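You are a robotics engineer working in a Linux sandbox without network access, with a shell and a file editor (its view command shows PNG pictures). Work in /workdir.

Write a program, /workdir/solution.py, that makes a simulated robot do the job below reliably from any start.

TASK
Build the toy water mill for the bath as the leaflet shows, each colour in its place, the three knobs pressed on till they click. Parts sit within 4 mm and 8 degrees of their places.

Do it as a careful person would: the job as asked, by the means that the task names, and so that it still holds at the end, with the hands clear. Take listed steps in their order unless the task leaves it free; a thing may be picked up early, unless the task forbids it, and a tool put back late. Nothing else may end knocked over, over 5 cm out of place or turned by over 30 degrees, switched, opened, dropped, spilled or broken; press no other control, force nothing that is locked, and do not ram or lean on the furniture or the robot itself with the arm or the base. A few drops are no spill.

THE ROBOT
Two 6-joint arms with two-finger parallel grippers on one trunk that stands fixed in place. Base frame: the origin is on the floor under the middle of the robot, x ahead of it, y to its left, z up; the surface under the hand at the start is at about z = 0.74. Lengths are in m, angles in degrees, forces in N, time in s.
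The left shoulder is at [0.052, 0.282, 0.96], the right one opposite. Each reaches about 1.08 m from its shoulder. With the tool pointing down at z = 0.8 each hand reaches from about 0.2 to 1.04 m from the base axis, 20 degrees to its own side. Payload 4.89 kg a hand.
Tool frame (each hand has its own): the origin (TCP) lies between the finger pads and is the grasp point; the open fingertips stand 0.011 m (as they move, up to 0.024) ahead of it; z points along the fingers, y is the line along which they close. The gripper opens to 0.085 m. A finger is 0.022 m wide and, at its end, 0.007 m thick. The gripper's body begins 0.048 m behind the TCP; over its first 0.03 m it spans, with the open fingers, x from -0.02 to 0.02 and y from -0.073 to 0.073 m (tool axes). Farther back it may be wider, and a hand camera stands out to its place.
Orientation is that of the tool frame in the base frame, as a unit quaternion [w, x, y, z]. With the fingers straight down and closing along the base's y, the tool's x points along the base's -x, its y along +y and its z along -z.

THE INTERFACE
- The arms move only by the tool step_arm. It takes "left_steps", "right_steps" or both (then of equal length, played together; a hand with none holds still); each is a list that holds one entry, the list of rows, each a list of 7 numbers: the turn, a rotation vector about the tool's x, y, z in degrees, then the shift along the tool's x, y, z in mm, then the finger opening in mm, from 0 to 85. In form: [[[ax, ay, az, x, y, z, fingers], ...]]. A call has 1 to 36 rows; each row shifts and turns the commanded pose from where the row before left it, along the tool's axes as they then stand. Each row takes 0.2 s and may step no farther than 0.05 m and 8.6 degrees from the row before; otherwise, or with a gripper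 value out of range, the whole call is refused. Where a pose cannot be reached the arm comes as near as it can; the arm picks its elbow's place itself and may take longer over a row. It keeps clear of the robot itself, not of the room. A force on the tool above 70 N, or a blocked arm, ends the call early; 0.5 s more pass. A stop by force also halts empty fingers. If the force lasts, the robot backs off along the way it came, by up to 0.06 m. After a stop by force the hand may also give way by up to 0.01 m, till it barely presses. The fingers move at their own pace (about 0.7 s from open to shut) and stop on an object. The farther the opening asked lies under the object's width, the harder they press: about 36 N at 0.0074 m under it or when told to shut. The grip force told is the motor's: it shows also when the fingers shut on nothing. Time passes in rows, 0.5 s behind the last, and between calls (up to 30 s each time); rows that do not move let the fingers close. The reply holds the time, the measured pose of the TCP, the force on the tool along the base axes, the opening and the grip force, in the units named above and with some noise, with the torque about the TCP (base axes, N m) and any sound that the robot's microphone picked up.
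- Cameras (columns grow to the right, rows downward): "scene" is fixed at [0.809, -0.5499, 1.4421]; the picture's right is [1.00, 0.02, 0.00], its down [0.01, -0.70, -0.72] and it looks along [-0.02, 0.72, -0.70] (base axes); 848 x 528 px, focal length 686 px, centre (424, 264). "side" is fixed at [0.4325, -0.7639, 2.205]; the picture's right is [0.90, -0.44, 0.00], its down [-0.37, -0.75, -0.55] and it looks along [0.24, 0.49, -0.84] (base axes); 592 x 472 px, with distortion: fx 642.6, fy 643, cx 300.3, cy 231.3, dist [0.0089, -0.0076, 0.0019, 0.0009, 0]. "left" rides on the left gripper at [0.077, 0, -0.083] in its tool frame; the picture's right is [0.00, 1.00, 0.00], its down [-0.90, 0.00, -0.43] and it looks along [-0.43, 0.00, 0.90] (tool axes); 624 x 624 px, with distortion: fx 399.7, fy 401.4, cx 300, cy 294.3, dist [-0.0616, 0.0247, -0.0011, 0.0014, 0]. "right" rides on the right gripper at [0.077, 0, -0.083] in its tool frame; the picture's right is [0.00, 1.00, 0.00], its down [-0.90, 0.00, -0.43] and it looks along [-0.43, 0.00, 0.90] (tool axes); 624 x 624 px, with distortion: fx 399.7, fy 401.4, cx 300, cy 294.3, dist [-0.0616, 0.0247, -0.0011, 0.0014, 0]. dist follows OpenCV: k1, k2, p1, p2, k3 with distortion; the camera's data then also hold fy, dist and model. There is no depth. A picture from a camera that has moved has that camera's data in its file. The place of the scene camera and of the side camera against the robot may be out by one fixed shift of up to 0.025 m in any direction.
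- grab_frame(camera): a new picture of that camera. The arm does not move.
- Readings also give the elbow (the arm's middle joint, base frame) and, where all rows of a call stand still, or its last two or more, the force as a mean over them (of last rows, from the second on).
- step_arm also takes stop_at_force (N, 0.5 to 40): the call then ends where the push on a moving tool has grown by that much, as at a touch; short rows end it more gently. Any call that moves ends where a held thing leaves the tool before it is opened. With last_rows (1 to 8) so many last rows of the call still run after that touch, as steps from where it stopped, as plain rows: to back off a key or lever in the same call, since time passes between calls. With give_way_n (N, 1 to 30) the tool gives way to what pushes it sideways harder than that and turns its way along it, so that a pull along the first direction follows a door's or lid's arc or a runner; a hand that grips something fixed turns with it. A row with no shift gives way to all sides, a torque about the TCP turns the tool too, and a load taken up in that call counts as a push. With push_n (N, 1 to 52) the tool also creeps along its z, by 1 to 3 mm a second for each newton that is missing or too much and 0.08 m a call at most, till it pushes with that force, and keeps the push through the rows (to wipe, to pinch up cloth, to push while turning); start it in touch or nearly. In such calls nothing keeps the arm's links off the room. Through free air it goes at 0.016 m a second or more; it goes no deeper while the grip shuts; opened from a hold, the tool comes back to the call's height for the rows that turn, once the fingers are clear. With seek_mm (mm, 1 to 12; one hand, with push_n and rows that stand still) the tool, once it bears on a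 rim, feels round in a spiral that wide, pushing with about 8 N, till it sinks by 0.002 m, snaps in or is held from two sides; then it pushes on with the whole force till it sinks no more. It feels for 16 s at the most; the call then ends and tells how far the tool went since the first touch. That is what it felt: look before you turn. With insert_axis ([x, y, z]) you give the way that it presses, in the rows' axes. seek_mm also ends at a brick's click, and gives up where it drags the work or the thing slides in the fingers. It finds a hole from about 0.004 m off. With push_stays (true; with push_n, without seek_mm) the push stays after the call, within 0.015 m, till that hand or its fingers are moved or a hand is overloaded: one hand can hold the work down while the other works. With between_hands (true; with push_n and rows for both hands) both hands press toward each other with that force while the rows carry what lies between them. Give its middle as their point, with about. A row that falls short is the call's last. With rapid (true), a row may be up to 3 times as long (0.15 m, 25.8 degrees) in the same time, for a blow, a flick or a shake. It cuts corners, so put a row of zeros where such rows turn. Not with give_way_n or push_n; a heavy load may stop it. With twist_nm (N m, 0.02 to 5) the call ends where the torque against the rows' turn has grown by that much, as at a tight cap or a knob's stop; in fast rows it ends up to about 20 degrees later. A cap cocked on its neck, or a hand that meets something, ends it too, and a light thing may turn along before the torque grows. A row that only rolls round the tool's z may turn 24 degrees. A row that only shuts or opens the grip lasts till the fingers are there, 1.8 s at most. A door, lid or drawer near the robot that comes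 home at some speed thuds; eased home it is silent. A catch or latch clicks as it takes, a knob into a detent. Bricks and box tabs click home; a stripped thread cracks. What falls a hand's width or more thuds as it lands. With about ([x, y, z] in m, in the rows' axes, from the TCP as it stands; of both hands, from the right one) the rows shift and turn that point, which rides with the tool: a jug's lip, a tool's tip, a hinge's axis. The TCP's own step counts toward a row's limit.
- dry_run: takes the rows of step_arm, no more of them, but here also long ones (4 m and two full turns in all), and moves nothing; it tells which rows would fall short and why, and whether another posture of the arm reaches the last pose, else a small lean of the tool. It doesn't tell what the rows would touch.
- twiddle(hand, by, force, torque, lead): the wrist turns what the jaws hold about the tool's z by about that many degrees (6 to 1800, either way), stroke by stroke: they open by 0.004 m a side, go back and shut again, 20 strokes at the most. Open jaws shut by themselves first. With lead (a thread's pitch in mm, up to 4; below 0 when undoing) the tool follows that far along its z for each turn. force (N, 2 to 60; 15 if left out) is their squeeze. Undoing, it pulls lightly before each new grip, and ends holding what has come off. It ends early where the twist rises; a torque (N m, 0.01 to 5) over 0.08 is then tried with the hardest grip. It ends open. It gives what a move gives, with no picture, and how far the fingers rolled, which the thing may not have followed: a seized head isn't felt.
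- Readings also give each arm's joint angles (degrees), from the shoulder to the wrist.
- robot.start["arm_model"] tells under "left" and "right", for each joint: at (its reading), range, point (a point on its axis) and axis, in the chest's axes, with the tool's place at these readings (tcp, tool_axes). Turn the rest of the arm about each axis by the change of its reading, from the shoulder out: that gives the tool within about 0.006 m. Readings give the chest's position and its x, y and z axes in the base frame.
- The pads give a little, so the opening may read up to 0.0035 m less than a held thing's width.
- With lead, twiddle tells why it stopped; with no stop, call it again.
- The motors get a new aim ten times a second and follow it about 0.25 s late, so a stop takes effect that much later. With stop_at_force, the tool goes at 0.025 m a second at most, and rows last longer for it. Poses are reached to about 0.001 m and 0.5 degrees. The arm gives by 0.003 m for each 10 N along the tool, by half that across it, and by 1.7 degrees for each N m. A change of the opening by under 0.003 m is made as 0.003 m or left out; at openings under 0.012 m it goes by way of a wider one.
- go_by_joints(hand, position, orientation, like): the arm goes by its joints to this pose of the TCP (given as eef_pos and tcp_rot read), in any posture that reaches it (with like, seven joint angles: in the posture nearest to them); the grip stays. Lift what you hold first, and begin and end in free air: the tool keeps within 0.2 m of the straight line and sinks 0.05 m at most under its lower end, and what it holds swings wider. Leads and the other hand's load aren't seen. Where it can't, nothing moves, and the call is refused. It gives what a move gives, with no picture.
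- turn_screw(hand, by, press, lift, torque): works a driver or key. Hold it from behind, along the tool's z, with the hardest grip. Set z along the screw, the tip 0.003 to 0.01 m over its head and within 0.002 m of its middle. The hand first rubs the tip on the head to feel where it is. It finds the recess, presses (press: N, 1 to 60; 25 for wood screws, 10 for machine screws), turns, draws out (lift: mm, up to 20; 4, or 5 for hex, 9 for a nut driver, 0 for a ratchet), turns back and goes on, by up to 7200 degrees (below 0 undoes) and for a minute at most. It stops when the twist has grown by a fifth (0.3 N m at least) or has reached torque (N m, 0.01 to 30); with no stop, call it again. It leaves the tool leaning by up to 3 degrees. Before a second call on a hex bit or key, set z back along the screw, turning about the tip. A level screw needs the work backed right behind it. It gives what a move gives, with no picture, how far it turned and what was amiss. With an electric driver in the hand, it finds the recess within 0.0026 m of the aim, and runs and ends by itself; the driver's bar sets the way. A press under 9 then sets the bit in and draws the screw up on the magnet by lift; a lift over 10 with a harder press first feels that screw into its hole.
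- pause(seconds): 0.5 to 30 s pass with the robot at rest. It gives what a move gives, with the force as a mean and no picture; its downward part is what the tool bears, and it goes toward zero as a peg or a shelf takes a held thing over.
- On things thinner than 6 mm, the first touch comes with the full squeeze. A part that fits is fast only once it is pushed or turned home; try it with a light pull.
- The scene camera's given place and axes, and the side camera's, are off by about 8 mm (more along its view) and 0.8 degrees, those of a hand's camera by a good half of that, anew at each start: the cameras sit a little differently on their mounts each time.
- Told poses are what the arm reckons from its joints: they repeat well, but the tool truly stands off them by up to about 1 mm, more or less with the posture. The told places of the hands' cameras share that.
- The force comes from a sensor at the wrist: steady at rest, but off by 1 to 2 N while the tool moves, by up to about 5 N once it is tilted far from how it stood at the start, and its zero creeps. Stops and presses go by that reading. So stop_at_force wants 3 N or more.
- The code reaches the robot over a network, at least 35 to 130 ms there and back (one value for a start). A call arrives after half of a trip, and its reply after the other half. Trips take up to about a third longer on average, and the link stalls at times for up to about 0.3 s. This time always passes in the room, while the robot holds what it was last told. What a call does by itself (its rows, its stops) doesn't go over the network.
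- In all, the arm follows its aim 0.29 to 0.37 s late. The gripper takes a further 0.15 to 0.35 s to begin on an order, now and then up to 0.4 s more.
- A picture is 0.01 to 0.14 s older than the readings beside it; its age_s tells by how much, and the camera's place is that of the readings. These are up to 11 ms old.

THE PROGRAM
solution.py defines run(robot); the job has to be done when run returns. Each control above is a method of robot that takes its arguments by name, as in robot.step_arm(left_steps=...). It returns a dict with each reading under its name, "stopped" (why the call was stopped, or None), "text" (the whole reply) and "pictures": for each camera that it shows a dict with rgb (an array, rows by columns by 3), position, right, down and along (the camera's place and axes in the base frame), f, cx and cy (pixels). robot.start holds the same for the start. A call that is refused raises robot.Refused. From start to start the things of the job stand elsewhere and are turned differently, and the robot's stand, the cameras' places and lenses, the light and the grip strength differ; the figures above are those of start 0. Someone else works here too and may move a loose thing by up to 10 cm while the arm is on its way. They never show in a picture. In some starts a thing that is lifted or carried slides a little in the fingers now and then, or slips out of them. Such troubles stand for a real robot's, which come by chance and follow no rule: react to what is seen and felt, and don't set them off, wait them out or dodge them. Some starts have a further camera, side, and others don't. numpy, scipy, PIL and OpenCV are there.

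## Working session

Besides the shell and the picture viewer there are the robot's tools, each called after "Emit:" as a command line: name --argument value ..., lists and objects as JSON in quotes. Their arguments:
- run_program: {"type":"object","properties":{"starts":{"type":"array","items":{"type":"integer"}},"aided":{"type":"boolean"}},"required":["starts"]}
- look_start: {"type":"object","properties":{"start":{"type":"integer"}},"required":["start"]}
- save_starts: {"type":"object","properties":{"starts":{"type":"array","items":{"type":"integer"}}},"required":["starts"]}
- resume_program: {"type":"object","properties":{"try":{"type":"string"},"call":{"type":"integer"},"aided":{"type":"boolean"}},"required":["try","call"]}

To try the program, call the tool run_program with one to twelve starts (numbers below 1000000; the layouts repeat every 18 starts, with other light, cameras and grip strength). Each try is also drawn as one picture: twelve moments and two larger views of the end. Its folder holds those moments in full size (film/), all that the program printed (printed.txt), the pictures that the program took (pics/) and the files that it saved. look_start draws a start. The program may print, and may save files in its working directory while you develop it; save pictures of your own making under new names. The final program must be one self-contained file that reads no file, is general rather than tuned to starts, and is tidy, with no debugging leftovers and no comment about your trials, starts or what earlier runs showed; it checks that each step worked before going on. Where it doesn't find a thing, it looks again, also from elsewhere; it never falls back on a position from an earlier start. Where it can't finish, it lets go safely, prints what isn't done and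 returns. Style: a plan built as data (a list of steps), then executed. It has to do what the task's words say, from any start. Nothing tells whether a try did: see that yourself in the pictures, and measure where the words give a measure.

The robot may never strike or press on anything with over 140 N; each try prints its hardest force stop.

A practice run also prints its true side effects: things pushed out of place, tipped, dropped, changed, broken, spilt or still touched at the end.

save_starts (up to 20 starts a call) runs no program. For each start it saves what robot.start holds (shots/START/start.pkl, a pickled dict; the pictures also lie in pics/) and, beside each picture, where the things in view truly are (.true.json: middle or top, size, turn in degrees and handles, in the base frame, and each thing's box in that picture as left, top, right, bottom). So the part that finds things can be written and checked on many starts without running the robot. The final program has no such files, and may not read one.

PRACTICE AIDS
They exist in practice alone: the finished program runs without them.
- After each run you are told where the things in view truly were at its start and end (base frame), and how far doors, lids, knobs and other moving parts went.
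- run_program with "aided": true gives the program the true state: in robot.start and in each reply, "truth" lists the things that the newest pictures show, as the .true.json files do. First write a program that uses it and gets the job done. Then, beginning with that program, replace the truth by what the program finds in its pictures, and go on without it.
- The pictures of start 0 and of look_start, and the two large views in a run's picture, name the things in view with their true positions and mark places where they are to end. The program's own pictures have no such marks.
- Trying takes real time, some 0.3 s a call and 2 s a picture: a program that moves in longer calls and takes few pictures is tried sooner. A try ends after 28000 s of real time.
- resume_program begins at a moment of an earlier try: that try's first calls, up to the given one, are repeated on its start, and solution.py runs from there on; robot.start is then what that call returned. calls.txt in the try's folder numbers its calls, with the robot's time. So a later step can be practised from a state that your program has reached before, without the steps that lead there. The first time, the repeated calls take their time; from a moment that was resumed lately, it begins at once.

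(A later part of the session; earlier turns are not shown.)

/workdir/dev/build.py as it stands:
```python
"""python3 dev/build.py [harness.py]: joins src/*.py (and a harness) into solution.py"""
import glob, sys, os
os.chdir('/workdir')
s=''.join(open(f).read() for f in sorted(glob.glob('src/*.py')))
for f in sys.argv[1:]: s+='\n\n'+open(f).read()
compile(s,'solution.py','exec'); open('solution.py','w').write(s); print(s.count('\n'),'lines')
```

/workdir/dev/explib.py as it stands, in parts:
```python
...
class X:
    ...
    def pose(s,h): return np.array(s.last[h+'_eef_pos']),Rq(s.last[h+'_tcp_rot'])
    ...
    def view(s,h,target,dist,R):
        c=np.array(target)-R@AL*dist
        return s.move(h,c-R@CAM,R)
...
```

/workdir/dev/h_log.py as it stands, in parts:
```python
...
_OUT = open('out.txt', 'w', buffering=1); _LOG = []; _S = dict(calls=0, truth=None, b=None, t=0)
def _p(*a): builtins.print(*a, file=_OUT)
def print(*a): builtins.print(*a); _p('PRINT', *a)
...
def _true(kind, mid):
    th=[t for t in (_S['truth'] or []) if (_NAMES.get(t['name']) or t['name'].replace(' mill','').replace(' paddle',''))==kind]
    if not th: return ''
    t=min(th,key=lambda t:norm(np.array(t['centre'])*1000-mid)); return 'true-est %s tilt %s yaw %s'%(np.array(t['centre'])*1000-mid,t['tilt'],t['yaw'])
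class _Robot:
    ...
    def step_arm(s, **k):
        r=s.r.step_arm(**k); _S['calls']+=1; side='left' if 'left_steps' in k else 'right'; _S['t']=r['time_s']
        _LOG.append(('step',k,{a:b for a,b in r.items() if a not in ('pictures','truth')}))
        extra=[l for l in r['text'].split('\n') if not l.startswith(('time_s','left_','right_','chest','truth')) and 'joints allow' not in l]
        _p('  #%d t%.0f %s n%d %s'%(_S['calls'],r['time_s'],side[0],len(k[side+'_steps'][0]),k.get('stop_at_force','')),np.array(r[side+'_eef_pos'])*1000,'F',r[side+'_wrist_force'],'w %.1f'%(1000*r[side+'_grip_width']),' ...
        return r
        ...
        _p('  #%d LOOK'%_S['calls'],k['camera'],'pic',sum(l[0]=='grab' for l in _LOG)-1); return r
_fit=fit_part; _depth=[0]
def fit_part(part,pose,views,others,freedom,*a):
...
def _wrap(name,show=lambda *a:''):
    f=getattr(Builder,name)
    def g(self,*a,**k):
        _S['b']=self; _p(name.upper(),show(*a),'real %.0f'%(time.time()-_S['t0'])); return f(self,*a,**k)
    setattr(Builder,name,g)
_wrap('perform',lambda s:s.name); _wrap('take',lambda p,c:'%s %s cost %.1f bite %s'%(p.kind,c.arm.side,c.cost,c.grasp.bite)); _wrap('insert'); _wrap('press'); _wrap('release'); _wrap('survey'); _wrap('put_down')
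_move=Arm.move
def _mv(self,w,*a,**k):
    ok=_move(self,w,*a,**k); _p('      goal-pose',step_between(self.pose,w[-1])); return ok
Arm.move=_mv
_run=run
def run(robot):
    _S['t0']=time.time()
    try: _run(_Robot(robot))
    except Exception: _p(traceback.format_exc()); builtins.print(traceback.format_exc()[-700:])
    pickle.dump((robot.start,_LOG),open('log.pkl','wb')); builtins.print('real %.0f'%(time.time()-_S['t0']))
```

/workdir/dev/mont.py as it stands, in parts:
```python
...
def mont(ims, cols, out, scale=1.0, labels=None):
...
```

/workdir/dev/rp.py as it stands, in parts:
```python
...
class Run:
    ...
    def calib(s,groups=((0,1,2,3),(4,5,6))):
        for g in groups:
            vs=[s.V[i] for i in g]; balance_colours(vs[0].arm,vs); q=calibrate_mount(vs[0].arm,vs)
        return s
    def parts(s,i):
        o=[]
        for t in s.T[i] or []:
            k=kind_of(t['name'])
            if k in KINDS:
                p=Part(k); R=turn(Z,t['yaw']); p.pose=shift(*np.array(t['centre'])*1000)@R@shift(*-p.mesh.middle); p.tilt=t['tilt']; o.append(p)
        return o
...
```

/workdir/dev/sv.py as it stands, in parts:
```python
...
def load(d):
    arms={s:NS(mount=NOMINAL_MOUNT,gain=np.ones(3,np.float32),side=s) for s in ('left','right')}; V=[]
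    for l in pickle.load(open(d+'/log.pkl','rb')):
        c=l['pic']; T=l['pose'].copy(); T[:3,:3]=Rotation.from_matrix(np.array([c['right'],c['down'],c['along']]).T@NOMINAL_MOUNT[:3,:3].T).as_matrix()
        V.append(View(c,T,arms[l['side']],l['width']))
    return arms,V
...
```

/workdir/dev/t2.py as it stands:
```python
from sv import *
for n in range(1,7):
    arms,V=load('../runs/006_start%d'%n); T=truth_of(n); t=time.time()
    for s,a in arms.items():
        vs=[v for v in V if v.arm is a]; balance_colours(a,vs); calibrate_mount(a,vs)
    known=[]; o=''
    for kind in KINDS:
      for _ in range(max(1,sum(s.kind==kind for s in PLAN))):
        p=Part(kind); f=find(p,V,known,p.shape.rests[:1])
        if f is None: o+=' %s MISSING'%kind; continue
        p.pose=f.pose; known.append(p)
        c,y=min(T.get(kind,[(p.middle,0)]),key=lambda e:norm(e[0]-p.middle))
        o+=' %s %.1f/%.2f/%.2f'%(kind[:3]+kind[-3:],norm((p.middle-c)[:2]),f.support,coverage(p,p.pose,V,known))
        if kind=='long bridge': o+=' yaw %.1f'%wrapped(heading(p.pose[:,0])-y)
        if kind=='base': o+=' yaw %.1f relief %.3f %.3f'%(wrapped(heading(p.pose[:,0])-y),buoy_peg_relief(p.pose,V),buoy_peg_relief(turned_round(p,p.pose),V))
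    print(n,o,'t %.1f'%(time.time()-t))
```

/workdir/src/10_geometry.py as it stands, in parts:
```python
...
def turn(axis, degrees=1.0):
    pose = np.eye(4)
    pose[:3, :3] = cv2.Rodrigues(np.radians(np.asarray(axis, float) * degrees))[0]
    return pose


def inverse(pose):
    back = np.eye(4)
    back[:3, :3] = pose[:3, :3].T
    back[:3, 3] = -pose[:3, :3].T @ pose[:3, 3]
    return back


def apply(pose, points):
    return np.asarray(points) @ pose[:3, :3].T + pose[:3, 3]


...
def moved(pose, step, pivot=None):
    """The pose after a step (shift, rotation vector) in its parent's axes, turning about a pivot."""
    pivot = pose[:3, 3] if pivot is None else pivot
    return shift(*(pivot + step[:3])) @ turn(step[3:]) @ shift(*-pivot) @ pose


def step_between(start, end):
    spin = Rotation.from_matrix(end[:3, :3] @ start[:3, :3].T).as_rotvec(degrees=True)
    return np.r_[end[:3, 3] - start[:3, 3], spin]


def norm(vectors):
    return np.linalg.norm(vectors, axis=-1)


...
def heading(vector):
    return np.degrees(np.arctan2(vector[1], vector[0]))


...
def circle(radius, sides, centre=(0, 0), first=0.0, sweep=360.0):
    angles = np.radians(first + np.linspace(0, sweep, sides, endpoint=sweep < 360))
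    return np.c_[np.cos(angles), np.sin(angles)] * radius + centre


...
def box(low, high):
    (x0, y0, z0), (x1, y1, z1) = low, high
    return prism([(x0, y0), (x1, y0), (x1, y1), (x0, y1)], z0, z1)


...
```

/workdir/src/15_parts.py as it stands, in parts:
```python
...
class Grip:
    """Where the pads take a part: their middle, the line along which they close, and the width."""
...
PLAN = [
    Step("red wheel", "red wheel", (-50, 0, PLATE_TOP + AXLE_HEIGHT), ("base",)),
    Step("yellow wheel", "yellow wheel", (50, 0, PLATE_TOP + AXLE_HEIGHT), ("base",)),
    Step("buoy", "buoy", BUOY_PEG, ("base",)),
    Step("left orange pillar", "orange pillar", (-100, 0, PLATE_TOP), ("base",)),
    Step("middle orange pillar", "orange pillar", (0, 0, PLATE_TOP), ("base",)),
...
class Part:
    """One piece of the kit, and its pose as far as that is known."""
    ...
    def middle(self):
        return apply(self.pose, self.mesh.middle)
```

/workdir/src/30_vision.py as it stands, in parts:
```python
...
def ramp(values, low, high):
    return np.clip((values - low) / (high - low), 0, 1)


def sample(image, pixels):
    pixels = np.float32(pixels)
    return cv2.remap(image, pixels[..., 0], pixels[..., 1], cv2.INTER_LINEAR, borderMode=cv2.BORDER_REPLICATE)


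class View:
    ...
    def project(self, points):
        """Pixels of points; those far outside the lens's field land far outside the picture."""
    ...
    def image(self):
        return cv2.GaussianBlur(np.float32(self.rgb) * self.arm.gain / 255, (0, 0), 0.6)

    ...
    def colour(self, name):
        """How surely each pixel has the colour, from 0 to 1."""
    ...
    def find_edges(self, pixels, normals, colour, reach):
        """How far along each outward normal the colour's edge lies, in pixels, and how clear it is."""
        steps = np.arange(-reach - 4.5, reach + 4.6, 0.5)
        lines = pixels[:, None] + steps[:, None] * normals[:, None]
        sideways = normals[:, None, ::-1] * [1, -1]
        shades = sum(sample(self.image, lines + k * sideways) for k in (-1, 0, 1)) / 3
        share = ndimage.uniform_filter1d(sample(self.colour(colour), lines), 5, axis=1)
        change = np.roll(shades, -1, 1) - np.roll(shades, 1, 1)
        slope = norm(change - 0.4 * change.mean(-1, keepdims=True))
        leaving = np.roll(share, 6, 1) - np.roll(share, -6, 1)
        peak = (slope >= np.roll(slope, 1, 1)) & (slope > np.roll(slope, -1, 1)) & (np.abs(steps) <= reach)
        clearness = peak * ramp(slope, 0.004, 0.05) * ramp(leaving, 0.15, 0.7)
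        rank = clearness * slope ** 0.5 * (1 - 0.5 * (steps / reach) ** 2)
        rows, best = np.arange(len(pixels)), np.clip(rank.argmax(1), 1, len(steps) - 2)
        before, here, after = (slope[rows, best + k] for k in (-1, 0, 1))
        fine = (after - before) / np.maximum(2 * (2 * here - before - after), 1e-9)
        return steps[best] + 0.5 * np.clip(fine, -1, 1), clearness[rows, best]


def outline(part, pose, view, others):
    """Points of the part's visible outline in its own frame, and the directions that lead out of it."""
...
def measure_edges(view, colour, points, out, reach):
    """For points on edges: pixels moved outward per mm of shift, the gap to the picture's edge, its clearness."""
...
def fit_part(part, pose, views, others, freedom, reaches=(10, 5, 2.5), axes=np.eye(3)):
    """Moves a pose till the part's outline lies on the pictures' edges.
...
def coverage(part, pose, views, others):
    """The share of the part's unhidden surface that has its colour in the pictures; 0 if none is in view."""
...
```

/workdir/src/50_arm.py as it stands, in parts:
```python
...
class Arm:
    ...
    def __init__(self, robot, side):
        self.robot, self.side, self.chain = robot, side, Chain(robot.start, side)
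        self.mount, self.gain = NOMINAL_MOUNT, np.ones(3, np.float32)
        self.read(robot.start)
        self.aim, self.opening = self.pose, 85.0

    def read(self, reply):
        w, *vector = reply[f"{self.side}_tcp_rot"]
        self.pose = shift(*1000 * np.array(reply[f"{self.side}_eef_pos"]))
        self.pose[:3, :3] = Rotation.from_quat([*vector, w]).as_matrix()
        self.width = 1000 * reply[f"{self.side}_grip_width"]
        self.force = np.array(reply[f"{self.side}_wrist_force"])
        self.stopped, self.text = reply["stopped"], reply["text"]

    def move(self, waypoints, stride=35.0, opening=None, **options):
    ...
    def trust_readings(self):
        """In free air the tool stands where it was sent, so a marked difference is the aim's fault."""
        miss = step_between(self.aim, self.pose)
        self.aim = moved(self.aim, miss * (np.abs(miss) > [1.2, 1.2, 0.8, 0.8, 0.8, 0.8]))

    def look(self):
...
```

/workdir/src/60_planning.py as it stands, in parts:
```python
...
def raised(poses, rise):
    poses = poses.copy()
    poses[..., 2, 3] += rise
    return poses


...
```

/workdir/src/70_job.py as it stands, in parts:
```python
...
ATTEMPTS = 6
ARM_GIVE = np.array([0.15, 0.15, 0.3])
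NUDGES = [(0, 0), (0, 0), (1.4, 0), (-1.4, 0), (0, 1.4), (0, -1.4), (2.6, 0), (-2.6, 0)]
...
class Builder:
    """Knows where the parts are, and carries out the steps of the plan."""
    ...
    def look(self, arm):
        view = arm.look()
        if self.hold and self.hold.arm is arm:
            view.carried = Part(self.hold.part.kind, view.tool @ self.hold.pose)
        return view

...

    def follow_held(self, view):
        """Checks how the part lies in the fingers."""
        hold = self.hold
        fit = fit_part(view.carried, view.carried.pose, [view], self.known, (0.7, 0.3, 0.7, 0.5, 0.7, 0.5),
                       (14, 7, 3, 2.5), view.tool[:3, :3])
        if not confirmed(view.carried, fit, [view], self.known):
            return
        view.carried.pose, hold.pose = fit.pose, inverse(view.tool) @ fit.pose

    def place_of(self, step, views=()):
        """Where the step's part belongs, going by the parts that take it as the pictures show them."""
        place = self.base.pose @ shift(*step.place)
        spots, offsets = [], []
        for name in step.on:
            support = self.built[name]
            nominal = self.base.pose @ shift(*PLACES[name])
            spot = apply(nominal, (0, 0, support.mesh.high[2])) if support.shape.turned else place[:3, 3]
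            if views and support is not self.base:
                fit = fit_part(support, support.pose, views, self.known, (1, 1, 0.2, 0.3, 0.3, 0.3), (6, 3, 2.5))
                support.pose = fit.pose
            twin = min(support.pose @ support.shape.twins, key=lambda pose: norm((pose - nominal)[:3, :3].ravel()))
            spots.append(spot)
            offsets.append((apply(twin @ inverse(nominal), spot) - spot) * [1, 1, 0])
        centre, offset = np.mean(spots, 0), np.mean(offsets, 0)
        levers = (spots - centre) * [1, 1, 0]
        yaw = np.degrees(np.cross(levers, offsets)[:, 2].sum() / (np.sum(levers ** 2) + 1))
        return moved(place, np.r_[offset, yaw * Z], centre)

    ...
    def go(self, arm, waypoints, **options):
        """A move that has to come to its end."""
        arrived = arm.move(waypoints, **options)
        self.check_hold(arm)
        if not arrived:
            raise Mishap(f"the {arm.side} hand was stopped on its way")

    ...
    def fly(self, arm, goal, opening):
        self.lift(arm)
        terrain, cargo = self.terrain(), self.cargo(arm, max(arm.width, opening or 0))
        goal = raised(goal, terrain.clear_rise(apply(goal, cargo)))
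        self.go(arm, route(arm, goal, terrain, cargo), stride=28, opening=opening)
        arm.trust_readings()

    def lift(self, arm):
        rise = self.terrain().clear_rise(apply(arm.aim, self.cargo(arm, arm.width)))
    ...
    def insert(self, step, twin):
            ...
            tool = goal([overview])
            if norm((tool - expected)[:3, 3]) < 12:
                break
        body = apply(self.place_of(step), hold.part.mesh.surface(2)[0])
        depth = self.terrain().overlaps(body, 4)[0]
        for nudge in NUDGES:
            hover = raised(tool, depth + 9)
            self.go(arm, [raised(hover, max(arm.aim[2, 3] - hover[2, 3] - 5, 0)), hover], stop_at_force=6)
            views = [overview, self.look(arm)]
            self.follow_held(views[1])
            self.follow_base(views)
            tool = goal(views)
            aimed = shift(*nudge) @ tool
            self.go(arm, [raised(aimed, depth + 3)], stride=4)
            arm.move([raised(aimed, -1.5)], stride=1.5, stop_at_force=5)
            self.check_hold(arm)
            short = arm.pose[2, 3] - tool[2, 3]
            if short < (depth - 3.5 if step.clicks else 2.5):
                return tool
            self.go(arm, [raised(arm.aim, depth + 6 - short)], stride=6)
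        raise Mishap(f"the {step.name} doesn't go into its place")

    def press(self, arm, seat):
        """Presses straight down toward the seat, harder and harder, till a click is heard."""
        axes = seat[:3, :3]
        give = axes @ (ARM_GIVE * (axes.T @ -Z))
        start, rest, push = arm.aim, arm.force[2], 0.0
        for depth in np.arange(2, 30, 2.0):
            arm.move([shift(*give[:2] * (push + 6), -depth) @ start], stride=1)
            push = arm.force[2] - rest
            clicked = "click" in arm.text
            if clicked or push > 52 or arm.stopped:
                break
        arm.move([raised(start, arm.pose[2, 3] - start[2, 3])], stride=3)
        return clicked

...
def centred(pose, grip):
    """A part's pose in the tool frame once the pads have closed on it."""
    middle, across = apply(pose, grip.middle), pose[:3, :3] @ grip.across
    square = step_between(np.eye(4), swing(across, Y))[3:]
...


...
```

```bash
cd /workdir/dev; cat > h1.py <<'E'
from rp import *
R=Run('007').calib()
def held_pose(i,kind):
    v=R.V[i]; p=min((p for p in R.parts(i) if p.kind==kind),key=lambda p:norm(p.middle-v.tool[:3,3])); return p
for kind,g,ids in (('red wheel',8,(9,10)),('yellow wheel',13,(14,15)),('buoy',18,(19,20)),('orange pillar',23,(24,25)),('orange pillar',37,(38,39,40,45,47)),('orange pillar',49,(50,51)),('purple pillar',54,(55,56)),('long bridge',59,(60,61))):
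    p=held_pose(g,kind); v=R.V[g]; p.pose=fit_part(p,p.pose,[v],[],(1.5,1.5,.4,.1,.1,1.5),(6,3,2.5)).pose
    H=inverse(v.tool)@p.pose; gr=p.shape.grips[0]
    if p.shape.turned: H=H@turn(Z,heading((inverse(H)[:3,:3]@Y))-90)
    if (H[:3,:3]@gr.across)[1]<0: gr=Grip(gr.middle,tuple(-np.array(gr.across)),gr.width)
    H=centred(H,gr)
    for i in ids:
        v=R.V[i]; t=held_pose(i,kind); others=[q for q in R.parts(i) if norm(q.middle-t.middle)>1]; o='%s %d slid %.1f:'%(kind,i,apply(v.tool@H,p.mesh.middle)[2]-t.middle[2]); t0=time.time()
        for sl,fr in ((0,(.7,.3,.7,.5,.7,.5)),(3,(1.5,.3,2,.5,3,.5)),(6,(1.5,.3,2,.5,3,.5)),(9,(1.5,.3,2,.5,3,.5)),(12,(1.5,.3,2,.5,3,.5))):
            f=fit_part(p,raised(v.tool@H,-sl),[v],others,fr,(7,3.5,2.5),v.tool[:3,:3])
            o+=' | %d/%d %.2f %s'%(f.count,f.expected,coverage(p,f.pose,[v],others),(t.middle-apply(f.pose,p.mesh.middle)).round(0).astype(int))
        print(o,'%.1fs'%(time.time()-t0))
E
python3 h1.py
```

```text
red wheel 9 slid 6.1: | 109/112 0.92 [ 1  0 -1] | 113/114 0.93 [0 0 0] | 114/114 0.93 [0 0 0] | 114/114 0.93 [0 0 0] | 114/114 0.93 [0 0 0] 0.1s
red wheel 10 slid 6.4: | 107/113 0.88 [ 0  0 -1] | 113/114 0.90 [-1  0  0] | 113/114 0.91 [-1  0  0] | 112/114 0.91 [-1  0  0] | 112/114 0.91 [-1  0  0] 0.1s
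yellow wheel 14 slid 0.7: | 114/114 0.93 [-1  0  0] | 114/114 0.94 [-1  0  0] | 115/115 0.94 [-1  0  0] | 14/115 0.87 [1 0 4] | 15/116 0.86 [1 0 4] 0.1s
yellow wheel 15 slid 0.8: | 102/114 0.94 [-1 -1 -1] | 104/116 0.94 [-1 -1 -1] | 104/115 0.94 [-1 -1  0] | 8/117 0.87 [ 1 -1  5] | 2/113 0.83 [-2 -1 10] 0.1s
buoy 19 slid -0.3: | 59/64 0.84 [-1  0  0] | 47/66 0.84 [-1  0  0] | 41/61 0.88 [-1 -1  2] | 33/66 0.90 [-2 -2  4] | 9/70 0.59 [-1 -1 12] 0.1s
buoy 20 slid -0.6: | 53/64 0.82 [-1 -1  1] | 55/64 0.83 [-1 -2  1] | 37/62 0.86 [-1 -2  3] | 31/73 0.86 [-3 -3  5] | 10/71 0.60 [-1 -2 12] 0.1s
orange pillar 24 slid -0.6: | 84/100 0.74 [-1  0  0] | 68/101 0.77 [-1  0  1] | 66/104 0.80 [-1  0  3] | 49/109 0.69 [ 0 -1  9] | 47/111 0.69 [ 0 -1 12] 0.1s
orange pillar 25 slid -0.0: | 79/102 0.70 [0 0 0] | 70/102 0.75 [ 0 -1  1] | 64/105 0.76 [0 0 4] | 48/108 0.66 [ 1 -2  8] | 47/110 0.65 [ 1 -2 10] 0.1s
orange pillar 38 slid 6.8: | 62/98 0.70 [ 0 -2 -6] | 85/100 0.74 [ 0 -2 -2] | 84/100 0.74 [ 0 -1 -1] | 86/101 0.75 [ 0 -1 -1] | 67/104 0.80 [0 0 3] 0.1s
orange pillar 39 slid 6.9: | 37/100 0.59 [ 0  0 -7] | 59/100 0.59 [ 0 -1 -1] | 57/103 0.59 [ 0 -1 -1] | 56/104 0.59 [0 0 0] | 39/105 0.59 [0 1 3] 0.1s
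orange pillar 40 slid 7.4: | 36/99 0.60 [-1  0 -7] | 61/102 0.59 [-1 -1 -2] | 58/103 0.59 [-1  0 -1] | 59/105 0.59 [-1  0 -1] | 36/105 0.59 [-1  1  2] 0.1s
orange pillar 45 slid 6.7: | 42/102 0.68 [ 0  0 -7] | 66/102 0.67 [ 0 -2 -2] | 68/104 0.67 [ 0 -1 -1] | 67/104 0.69 [0 0 0] | 50/104 0.68 [ 0 -1  4] 0.1s
orange pillar 47 slid 6.1: | 51/100 0.78 [-1  0 -6] | 95/103 0.78 [-1 -1 -1] | 95/103 0.79 [-1  0  0] | 96/104 0.80 [-1  0  0] | 71/105 0.86 [-1  0  3] 0.1s
orange pillar 50 slid -0.3: | 79/100 0.78 [0 1 0] | 75/101 0.79 [0 1 1] | 64/100 0.83 [0 2 5] | 57/101 0.86 [0 2 7] | 51/105 0.68 [ 0  0 11] 0.1s
orange pillar 51 slid 1.2: | 63/94 0.70 [ 0  0 -1] | 63/94 0.70 [0 0 0] | 45/94 0.72 [-1  1  3] | 46/96 0.72 [-1  1  5] | 45/96 0.74 [-1  2  8] 0.1s
purple pillar 55 slid 0.4: | 59/106 0.65 [ 0  1 -1] | 56/106 0.68 [0 1 2] | 56/108 0.69 [0 1 2] | 54/108 0.70 [0 1 5] | 44/118 0.57 [ 1 -1 12] 0.1s
purple pillar 56 slid 0.1: | 57/107 0.52 [0 0 0] | 58/110 0.53 [0 0 1] | 57/111 0.55 [0 0 3] | 44/114 0.49 [ 0 -1  9] | 41/110 0.49 [ 1 -1 13] 0.1s
long bridge 60 slid 0.3: | 161/242 0.92 [0 0 0] | 161/242 0.92 [0 0 0] | 137/243 0.96 [0 0 1] | 133/246 0.97 [0 0 1] | 135/246 0.97 [0 0 2] 0.2s
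long bridge 61 slid -0.3: | 166/242 0.94 [0 0 0] | 172/242 0.94 [0 0 0] | 144/242 0.96 [0 0 2] | 144/245 0.96 [0 0 2] | 147/246 0.96 [0 0 2] 0.2s
```

```bash
cd /workdir/dev; cat >> rp.py <<'E'
def overlay(v,p,pose,others,box=None,scale=2):
    img=cv2.resize(np.uint8(np.clip(v.image[...,::-1],0,1)**0.6*255),None,fx=scale,fy=scale,interpolation=cv2.INTER_CUBIC)
    pts,out=outline(p,pose,v,others); pts=apply(pose,pts); _,g,c=measure_edges(v,p.colour,pts,out@pose[:3,:3].T,2.5); px=v.project(pts)
    for (u,w),gg,cc in zip(px,g,c): cv2.circle(img,(int(((u+.5)*scale-.5)*16),int(((w+.5)*scale-.5)*16)),20,(0,255,0) if cc>.2 and abs(gg)<1.5 else (0,0,255) if cc>.2 else (255,0,255),-1,cv2.LINE_AA,4)
    if box is None:
        c=v.project(apply(pose,p.mesh.middle)).astype(int); box=(max(c[1]-150,0),max(c[0]-110,0),300,220)
    return img[box[0]*scale:(box[0]+box[2])*scale,box[1]*scale:(box[1]+box[3])*scale]
E
python3 - <<'E'
from rp import *
R=Run('007').calib(); ims=[]
for i,kind in ((54,'purple pillar'),(55,'purple pillar'),(56,'purple pillar'),(39,'orange pillar')):
    v=R.V[i]; ps=R.parts(i); p=min((p for p in ps if p.kind==kind),key=lambda p:norm(p.middle-v.tool[:3,3]))
    f=fit_part(p,p.pose,[v],ps,(1,1,1,.3,.3,.3),(5,2.5)); ims.append(overlay(v,p,f.pose,ps,(240,220,340,170)))
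mont(ims,4,'../view/a.png')
E
```

```text
(no output)
```

View /workdir/view/a.png

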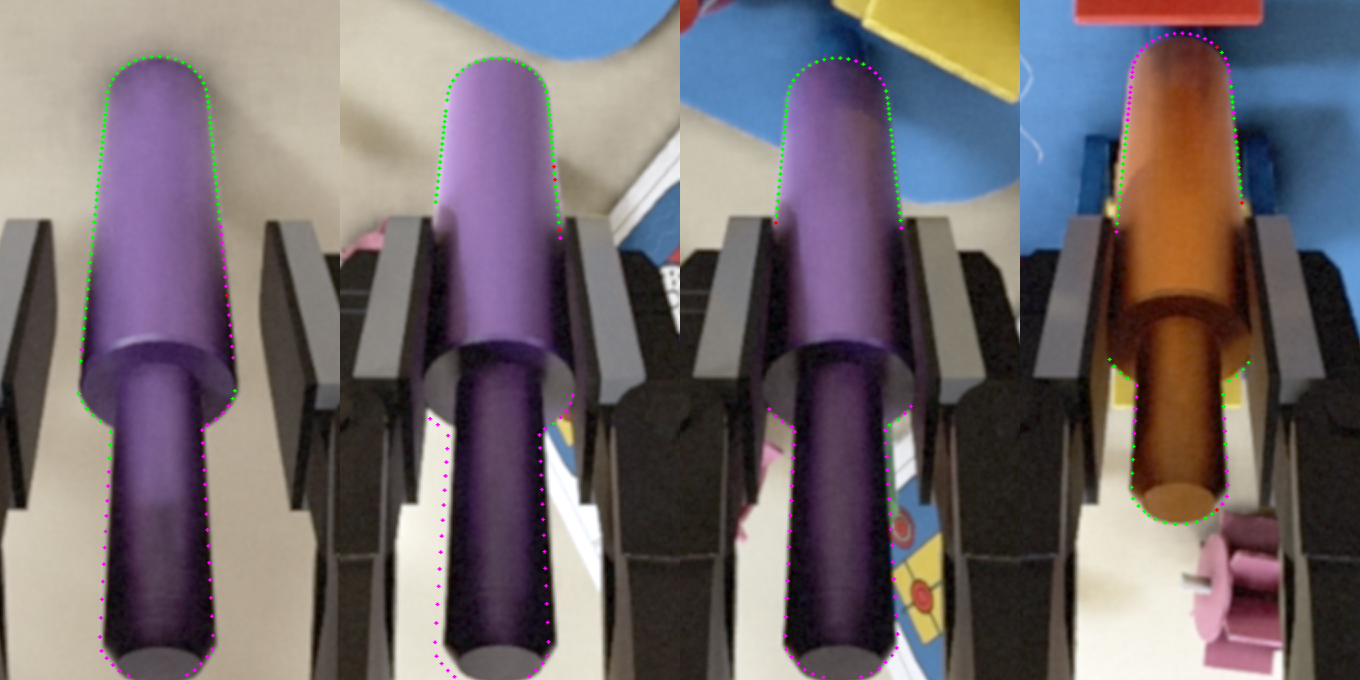

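```bash
cd /workdir; python3 - <<'E'
s=open('src/30_vision.py').read()
s=s.replace('''        share = ndimage.uniform_filter1d(sample(self.colour(colour), lines), 5, axis=1)
''','''        too_dark = 0.7 * ramp(shades.max(-1), 0.2, 0.12)
        share = ndimage.uniform_filter1d(np.maximum(sample(self.colour(colour), lines), too_dark), 5, axis=1)
''')
open('src/30_vision.py','w').write(s)
E
cd dev; python3 h1.py | cut -c1-170;  python3 t2.py 1 2 3 4 5 6 2>&1 | tail -30 | cut -c250-600
```

```text
red wheel 9 slid 6.1: | 109/114 0.92 [ 1  0 -1] | 113/114 0.93 [0 0 0] | 114/114 0.93 [0 0 0] | 114/114 0.93 [0 0 0] | 114/114 0.94 [0 0 0] 0.1s
red wheel 10 slid 6.4: | 100/115 0.89 [ 0  0 -1] | 113/114 0.90 [-1  0  0] | 113/114 0.91 [-1  0  0] | 112/114 0.91 [-1  0  0] | 112/114 0.91 [-1  0  0] 0.1s
yellow wheel 14 slid 0.7: | 114/114 0.93 [-1  0  0] | 114/114 0.94 [-1  0  0] | 115/115 0.94 [-1  0  0] | 16/118 0.88 [1 0 4] | 10/114 0.87 [1 0 5] 0.1s
yellow wheel 15 slid 0.8: | 101/114 0.94 [-1 -1 -1] | 103/115 0.94 [-1 -1 -1] | 102/114 0.94 [-1 -1  0] | 9/114 0.86 [ 1 -1  5] | 2/113 0.83 [-2 -1 10] 0.1s
buoy 19 slid -0.3: | 60/64 0.84 [-1  0  0] | 45/62 0.88 [-1  0  1] | 45/62 0.89 [-1  0  1] | 33/66 0.90 [-2 -2  4] | 11/72 0.59 [-1 -1 12] 0.1s
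buoy 20 slid -0.6: | 57/65 0.82 [-1 -1  1] | 56/64 0.83 [-1 -1  1] | 40/64 0.85 [-1 -2  3] | 36/70 0.87 [-2 -3  4] | 10/73 0.60 [-1 -2 12] 0.1s
orange pillar 24 slid -0.6: | 99/102 0.75 [0 0 0] | 80/102 0.79 [-1  1  2] | 60/105 0.84 [-1  1  5] | 53/109 0.69 [ 0 -1  8] | 51/111 0.69 [ 0 -1 10] 0.1s
orange pillar 25 slid -0.0: | 87/102 0.69 [0 0 0] | 70/101 0.73 [0 0 1] | 62/104 0.75 [0 1 4] | 52/108 0.64 [ 1 -2  8] | 50/109 0.63 [ 1 -1 11] 0.1s
orange pillar 38 slid 6.8: | 66/99 0.70 [ 0 -2 -6] | 67/100 0.71 [ 0 -1 -5] | 94/100 0.75 [ 0 -1 -1] | 94/100 0.76 [0 0 0] | 76/103 0.79 [0 0 2] 0.1s
orange pillar 39 slid 6.9: | 36/98 0.60 [ 0  0 -7] | 57/100 0.59 [ 0 -1 -2] | 59/100 0.59 [ 0 -1 -1] | 53/105 0.57 [ 0 -1  0] | 37/104 0.57 [0 0 3] 0.1s
orange pillar 40 slid 7.4: | 31/96 0.60 [ 0  1 -8] | 57/104 0.57 [ 0 -1 -2] | 57/105 0.57 [ 0 -1 -1] | 59/105 0.58 [ 0  0 -1] | 40/105 0.56 [-1  1  2] 0.1s
orange pillar 45 slid 6.7: | 35/101 0.69 [ 0  1 -7] | 68/104 0.68 [ 0 -1 -1] | 74/104 0.68 [ 0  0 -1] | 56/107 0.68 [0 1 1] | 51/107 0.69 [0 1 4] 0.1s
orange pillar 47 slid 6.1: | 56/100 0.78 [-1  0 -6] | 100/103 0.78 [-1 -1 -1] | 100/103 0.79 [-1  0  0] | 102/104 0.81 [-1  0  0] | 81/103 0.88 [-1  1  5] 0.1s
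orange pillar 50 slid -0.3: | 78/100 0.78 [0 1 0] | 65/101 0.80 [0 1 2] | 63/100 0.82 [0 2 4] | 50/104 0.75 [0 1 7] | 52/106 0.70 [ 0  0 11] 0.1s
orange pillar 51 slid 1.2: | 60/94 0.70 [ 0  0 -1] | 58/94 0.70 [0 0 0] | 44/95 0.71 [-1  1  2] | 30/96 0.64 [0 0 6] | 31/99 0.61 [ 0 -1  9] 0.1s
purple pillar 55 slid 0.2: | 93/106 0.63 [0 1 0] | 90/112 0.66 [0 2 3] | 87/110 0.67 [-1  2  4] | 70/114 0.54 [0 0 7] | 66/114 0.54 [ 0  0 10] 0.1s
purple pillar 56 slid -0.1: | 93/108 0.53 [0 0 0] | 84/111 0.54 [0 1 2] | 83/111 0.56 [-1  1  4] | 68/113 0.45 [ 1 -1  7] | 63/115 0.47 [ 0  0 10] 0.1s
long bridge 60 slid 0.3: | 162/242 0.92 [0 0 0] | 161/242 0.92 [0 0 0] | 138/244 0.96 [0 0 1] | 132/246 0.97 [0 0 1] | 134/246 0.97 [0 0 2] 0.2s
long bridge 61 slid -0.3: | 166/242 0.94 [0 0 0] | 176/242 0.94 [0 0 0] | 147/244 0.95 [0 0 1] | 146/245 0.96 [0 0 2] | 145/246 0.96 [0 0 2] 0.1s
pineel 0.8/0.94/0.87 larnel 0.1/1.00/0.92 smanel 0.8/0.93/0.86 buouoy 0.4/0.97/0.85 spiner 0.3/0.88/0.72 sieeve 0.8/1.00/0.92 rednob 0.0/1.00/0.83 whinob 0.0/0.91/0.83 whinob 0.0/0.84/0.79 t 12.1
5 pineel 1.3/0.94/0.84 larnel 1.2/0.88/0.85 smanel 0.9/0.90/0.88 buouoy 0.6/0.93/0.79 spiner 1.4/0.86/0.73 sieeve 1.5/1.00/0.96 rednob 0.0/0.92/0.79 whinob 0.0/0.78/0.77 whinob 0.0/0.69/0.69 t 11.7
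8 pineel 1.2/0.92/0.83 larnel 0.2/0.93/0.87 smanel 0.3/0.97/0.84 buouoy 0.0/0.97/0.84 spiner 0.4/0.83/0.70 sieeve 0.6/1.00/0.94 rednob 0.0/0.97/0.85 whinob 0.0/0.79/0.73 whinob 0.0/0.77/0.70 t 11.3
7 pineel 0.4/0.97/0.86 larnel 0.2/0.97/0.87 smanel 0.8/0.99/0.85 buouoy 0.2/0.98/0.82 spiner 0.7/0.89/0.75 sieeve 0.2/1.00/0.93 rednob 0.0/0.99/0.84 whinob 0.0/0.81/0.78 whinob 0.0/0.85/0.72 t 11.2
 pineel 1.1/0.86/0.86 larnel 1.6/0.92/0.88 smanel 1.7/0.91/0.84 buouoy 0.7/0.72/0.78 spiner 0.5/0.75/0.72 sieeve 1.0/1.00/0.86 rednob 0.0/0.84/0.84 whinob 0.0/0.71/0.77 whinob 0.0/0.52/0.82 t 11.5
 pineel 0.7/0.86/0.82 larnel 0.8/0.96/0.87 smanel 1.0/0.93/0.86 buouoy 0.7/0.90/0.79 spiner 0.9/0.80/0.71 sieeve 0.6/1.00/0.91 rednob 0.0/0.82/0.84 whinob 0.0/0.74/0.76 whinob 0.0/0.69/0.67 t 11.7
```

```bash
cd /workdir; python3 - <<'E'
import pickle
st,log=pickle.load(open('runs/007_start1/log.pkl','rb'))
for l in log:
    if l[0]=='step' and l[2]['stopped']: print(l[2].keys()); print(l[2]['text']); break
print([k for k in st])
E
cat runs/007_start1/calls.txt | head -8 | cut -c1-200
```

```text
dict_keys(['stopped', 'text', 'time_s', 'left_eef_pos', 'left_tcp_rot', 'left_wrist_force', 'left_mean force', 'left_torque', 'left_grip_width', 'left_gripper_force', 'left_joint angles', 'left_elbow', 'right_eef_pos', 'right_tcp_rot', 'right_wrist_force', 'right_mean force', 'right_torque', 'right_grip_width', 'right_gripper_force', 'right_joint angles', 'right_elbow', "left joints allow a turn about the tool's z of", 'chest position', 'chest axes', 'stopped in row 10 (left hand)'])
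time_s: 200.6
left_eef_pos: [0.8716, 0.3274, 0.9305]
left_tcp_rot: [0.061, 0.286, 0.956, -0.019]
left_wrist_force: [0.5, 0.3, 0.6]
left_mean force: [-0.45, 0.29, 0.59]
left_torque: [-0.02, 0.09, -0.03]
left_grip_width: 0.016
left_gripper_force: 0.0
left_joint angles: [-4.3, 44.9, 0.0, 60.0, 110.6, 85.5, -37.4]
left_elbow: [0.3599, 0.4351, 1.2611]
right_eef_pos: [0.5206, -0.4805, 1.0405]
right_tcp_rot: [-0.001, -0.002, 1.0, 0.0]
right_wrist_force: [-0.3, 0.0, 0.0]
right_mean force: [-0.02, -0.25, 0.45]
right_torque: [0.0, -0.07, -0.01]
right_grip_width: 0.0851
right_gripper_force: 0.0
right_joint angles: [-24.2, -4.5, 0.0, 109.4, 104.8, 90.0, -24.4]
right_elbow: [0.0319, -0.3999, 1.3841]
left joints allow a turn about the tool's z of: [130.0, -210.0]
chest position: [0.0, 0.0, 0.96]
chest axes: [[1.0, 0.0, 0.0001], [0.0, 1.0, 0.0], [-0.0001, 0.0, 1.0]]
stopped in row 10 (left hand): the held thing left the tool; the commanded pose is now the measured one
['stopped', 'text', 'time_s', 'left_eef_pos', 'left_tcp_rot', 'left_wrist_force', 'left_torque', 'left_grip_width', 'left_gripper_force', 'left_joint angles', 'left_elbow', 'right_eef_pos', 'right_tcp_rot', 'right_wrist_force', 'right_torque', 'right_grip_width', 'right_gripper_force', 'right_joint angles', 'right_elbow', 'chest position', 'chest axes', 'truth', 'pictures', 'arm_model']
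1 3.8 s step_arm
2 6.6 s step_arm
3 6.7 s grab_frame
4 10.3 s step_arm
5 10.4 s grab_frame
6 14.4 s step_arm
7 14.5 s grab_frame
8 17.9 s step_arm
```

```bash
cd /workdir; python3 - <<'E'
s=open('src/50_arm.py').read()
s=s.replace('''        self.read(robot.start)
        self.aim, self.opening = self.pose, 85.0
''','''        self.clicks = 0
        self.read(robot.start)
        self.aim, self.opening = self.pose, 85.0
''')
s=s.replace('''        self.force = np.array(reply[f"{self.side}_wrist_force"])
        self.stopped, self.text = reply["stopped"], reply["text"]
''','''        self.force = np.array(reply.get(f"{self.side}_mean force") or reply[f"{self.side}_wrist_force"])
        self.stopped = reply["stopped"]
        self.clicks += "click" in reply["text"]
''')
s=s.replace('''        """In free air the tool stands where it was sent, so a marked difference is the aim's fault."""
        miss = step_between(self.aim, self.pose)
        self.aim = moved(self.aim, miss * (np.abs(miss) > [1.2, 1.2, 0.8, 0.8, 0.8, 0.8]))
''','''        """In free air the tool stands about where it was sent, so a lasting difference is the aim's fault."""
        miss = step_between(self.aim, self.pose)
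        self.aim = moved(self.aim, miss * ramp(np.abs(miss), -1.5, 2))
''')
open('src/50_arm.py','w').write(s)

s=open('src/70_job.py').read()
a=s.index('    def follow_held'); b=s.index('    def place_of')
s=s[:a]+'''    def follow_held(self, view):
        """Checks how the part lies in the fingers: as it did, or slid down."""
        part = view.carried

        def refit(drop, freedom):
            return fit_part(part, raised(part.pose, -drop), [view], self.known, freedom, (7, 3.5, 2.5), view.tool[:3, :3])

        steady = refit(0, STEADY)
        slid = max((refit(drop, SLID) for drop in (0, 3, 6, 9, 13)), key=lambda fit: fit.count)
        fit = slid if slid.count > 1.12 * steady.count + 3 else steady
        if fit.support > 0.35:
            part.pose, self.hold.pose = fit.pose, inverse(view.tool) @ fit.pose

'''+s[b:]
s=s.replace('''ARM_GIVE =''','''# How far a part may be expected to move in the fingers, along and about the tool's axes.
STEADY, SLID = (0.7, 0.3, 0.7, 0.5, 0.7, 0.5), (1.5, 0.3, 2, 0.5, 3, 0.5)
ARM_GIVE =''')
s=s.replace('''            views = [overview, self.look(arm)]
''','''            arm.trust_readings()
            views = [overview, self.look(arm)]
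''')
s=s.replace('''            self.go(arm, [raised(aimed, depth + 3)], stride=4)
''','''            self.go(arm, [raised(aimed, depth + 3)], stride=4)
''')
s=s.replace('''        start, rest, push = arm.aim, arm.force[2], 0.0
''','''        start, rest, push, clicks = arm.aim, 0.0, 0.0, arm.clicks
''')
s=s.replace('''            clicked = "click" in arm.text
''','''            clicked = arm.clicks > clicks
''')
open('src/70_job.py','w').write(s)

s=open('dev/h_log.py').read()
s=s.replace("_wrap('perform',lambda s:s.name); ","""_perf=Builder.perform
def _perform(self,step):
    if not self.hold:
        _ST[_S['calls']]=dict(arms=[(a.mount,a.gain,a.aim,a.opening) for a in self.arms],loose=[(p.kind,p.pose) for p in self.loose],built={n:(p.kind,p.pose) for n,p in self.built.items()},start={k:v for k,v in self.arms[0].robot.start.items() if k not in ('pictures','truth')})
        pickle.dump(_ST,open('states.pkl','wb'))
    return _perf(self,step)
_ST={}; Builder.perform=_perform
_wrap('perform',lambda s:'%s call %d'%(s.name,_S['calls'])); """)
s=s.replace("""    try: _run(_Robot(robot))
""","""    try:
        if 'arm_model' not in robot.start or robot.start['time_s']>1:
            d,c=open('/workdir/dev/resume.txt').read().split(); st=pickle.load(open('/workdir/runs/%s/states.pkl'%d,'rb'))[int(c)]; _S['calls']=int(c)
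            r=_Robot(robot); r.start={**st['start'],**{k:v for k,v in robot.start.items() if k!='arm_model'}}; _init=Builder.__init__
            def init(self,robot):
                _init(self,robot); self.calibrated=True
                for a,(a.mount,a.gain,a.aim,a.opening) in zip(self.arms,st['arms']): pass
                self.loose=[Part(*e) for e in st['loose']]; self.built={n:Part(*e) for n,e in st['built'].items()}; self.base=self.built['base']
                PLAN[:]=[p for p in PLAN if p.name not in self.built]
            Builder.__init__=init; _run(r)
        else: _run(_Robot(robot))
""")
s=s.replace("_fit=fit_part; _depth=[0]","""_fh=Builder.follow_held
def _follow_held(self,view):
    p0=view.carried.pose; _depth[0]+=1; _fh(self,view); _depth[0]-=1; c=view.carried; d=step_between(p0,c.pose); d[:3]=c.middle-apply(p0,c.mesh.middle)
    f=_fit(c,c.pose,[view],self.known,STEADY,(2.5,)); _p('    held',c.kind,'%d/%d'%(f.count,f.expected),'d',d,_true(c.kind,c.middle))
Builder.follow_held=_follow_held
_fit=fit_part; _depth=[0]""")
s=s.replace("'F',r[side+'_wrist_force']","'F',r.get(side+'_mean force') or r[side+'_wrist_force']")
s=s.replace("""ok=_move(self,w,*a,**k); _p('      goal-pose',step_between(self.pose,w[-1])); return ok""","""ok=_move(self,w,*a,**k); _OUT.seek(_OUT.tell()-1); _p(' g-p',step_between(self.pose,w[-1])[:3].round(1)); return ok""")
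open('dev/h_log.py','w').write(s)
E
cd dev; time python3 t4.py 1 2>&1 | cut -c1-1500
```

```text
start 1 [884. 160.]
 red wheel:l 0 b12 8/5>8/1; yellow wheel:l 0 b12 8/-10>8/1; buoy:l 1 b8 0/-6>0/46; l orange :l 1 b12 0/8>0/-74; m orange :l 1 b12 15/2>15/-89; purple :l 1 b12 15/15>15/-74; long bridge:l 3 b2 0/-83>0/-89; pink wheel:r 2 b12 15/72>15/91 FERRY; pink wheel:l 0 b12 8/1>8/1; spinner:l 2 b2 8/-1>8/1; small funnel:l 2 b8 15/-43>15/-59; red knob:l 2 b4 8/30>8/-59; l green :l 3 b4 23/-27>22/-74; m green :l 1 b12 8/-28>8/-74; short bridge:l 3 b2 -0/-105>-0/-89; l white knob:l 2 b6 0/-45>0/1; m white knob:l 2 b4 8/-15>8/-14; large funnel:l 1 b12 8/5>8/-59; sieve:l 1 b6 8/19>8/1; t 20
real	0m19.997s
user	0m19.914s
sys	0m0.268s
```

```bash
cd /workdir; python3 dev/build.py dev/h_log.py
```

```text
1575 lines
```

Emit:
run_program --starts '[1]' --aided true

```text
start 1: the program ran to its end; ended at 1142 s after 537 calls; force stops 0; side effects: none; picture: runs/008_start1/film.png
truly, at the start (base frame, m): water mill base middle [0.884, 0.16, 0.768], turned -89.0 degrees; orange mill pillar middle [0.873, 0.326, 0.789], turned -97.0 degrees; green mill pillar middle [0.935, -0.021, 0.786], turned -117.0 degrees; orange mill pillar middle [0.99, 0.356, 0.789], turned -73.0 degrees; green mill pillar middle [0.83, -0.038, 0.786], turned -103.0 degrees; purple mill pillar middle [0.888, 0.442, 0.794], turned -60.0 degrees; red paddle wheel middle [0.786, 0.461, 0.766], turned -85.0 degrees; yellow paddle wheel middle [0.653, 0.339, 0.766], turned -100.0 degrees; pink paddle wheel middle [0.917, -0.095, 0.766], turned -108.0 degrees; long mill bridge middle [0.665, 0.158, 0.765], turned -83.0 degrees; short mill bridge middle [0.681, -0.072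, 0.744], turned -105.0 degrees; mill spinner middle [0.767, -0.03, 0.747], turned -91.0 degrees; small mill funnel middle [0.824, -0.15, 0.758], turned -73.0 degrees; large mill funnel middle [0.787, 0.352, 0.762], turned -70.0 degrees; mill sieve middle [0.652, 0.439, 0.753], turned -56.0 degrees; toy buoy middle [0.787, 0.053, 0.763], turned -96.0 degrees
truly, at the end (base frame, m): water mill base middle [0.883, 0.161, 0.768], turned -89.0 degrees; orange mill pillar middle [0.883, 0.161, 0.803], turned -165.0 degrees; green mill pillar middle [0.883, 0.161, 0.882], turned -176.0 degrees; orange mill pillar middle [0.882, 0.261, 0.803], turned -118.0 degrees; green mill pillar middle [0.882, 0.261, 0.882], turned -151.0 degrees; purple mill pillar middle [0.885, 0.061, 0.808], turned -127.0 degrees; red paddle wheel middle [0.881, 0.211, 0.788], turned -89.0 degrees; yellow paddle wheel middle [0.883, 0.111, 0.788], turned -89.0 degrees; pink paddle wheel middle [0.883, 0.21, 0.87], turned -89.0 degrees; long mill bridge middle [0.884, 0.161, 0.853], turned -89.0 degrees; short mill bridge middle [0.883, 0.211, 0.914], turned -89.0 degrees; mill spinner middle [0.885, 0.061, 0.843], turned -86.0 degrees; small mill funnel middle [0.885, 0.111, 0.846], turned -101.0 degrees; large mill funnel middle [0.883, 0.212, 0.932], turned -138.0 degrees; mill sieve middle [0.883, 0.211, 0.957], turned -77.0 degrees; toy buoy middle [0.84, 0.072, 0.778], turned -84.0 degrees
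pink wheel: the pink wheel slipped out of the fingers
middle white knob: the white knob slipped out of the fingers
middle white knob: the middle white knob doesn't go into its place
middle white knob: the white knob slipped out of the fingers
middle white knob: the middle white knob doesn't go into its place
middle white knob: the white knob slipped out of the fingers
The water mill is built.
real 1131
```

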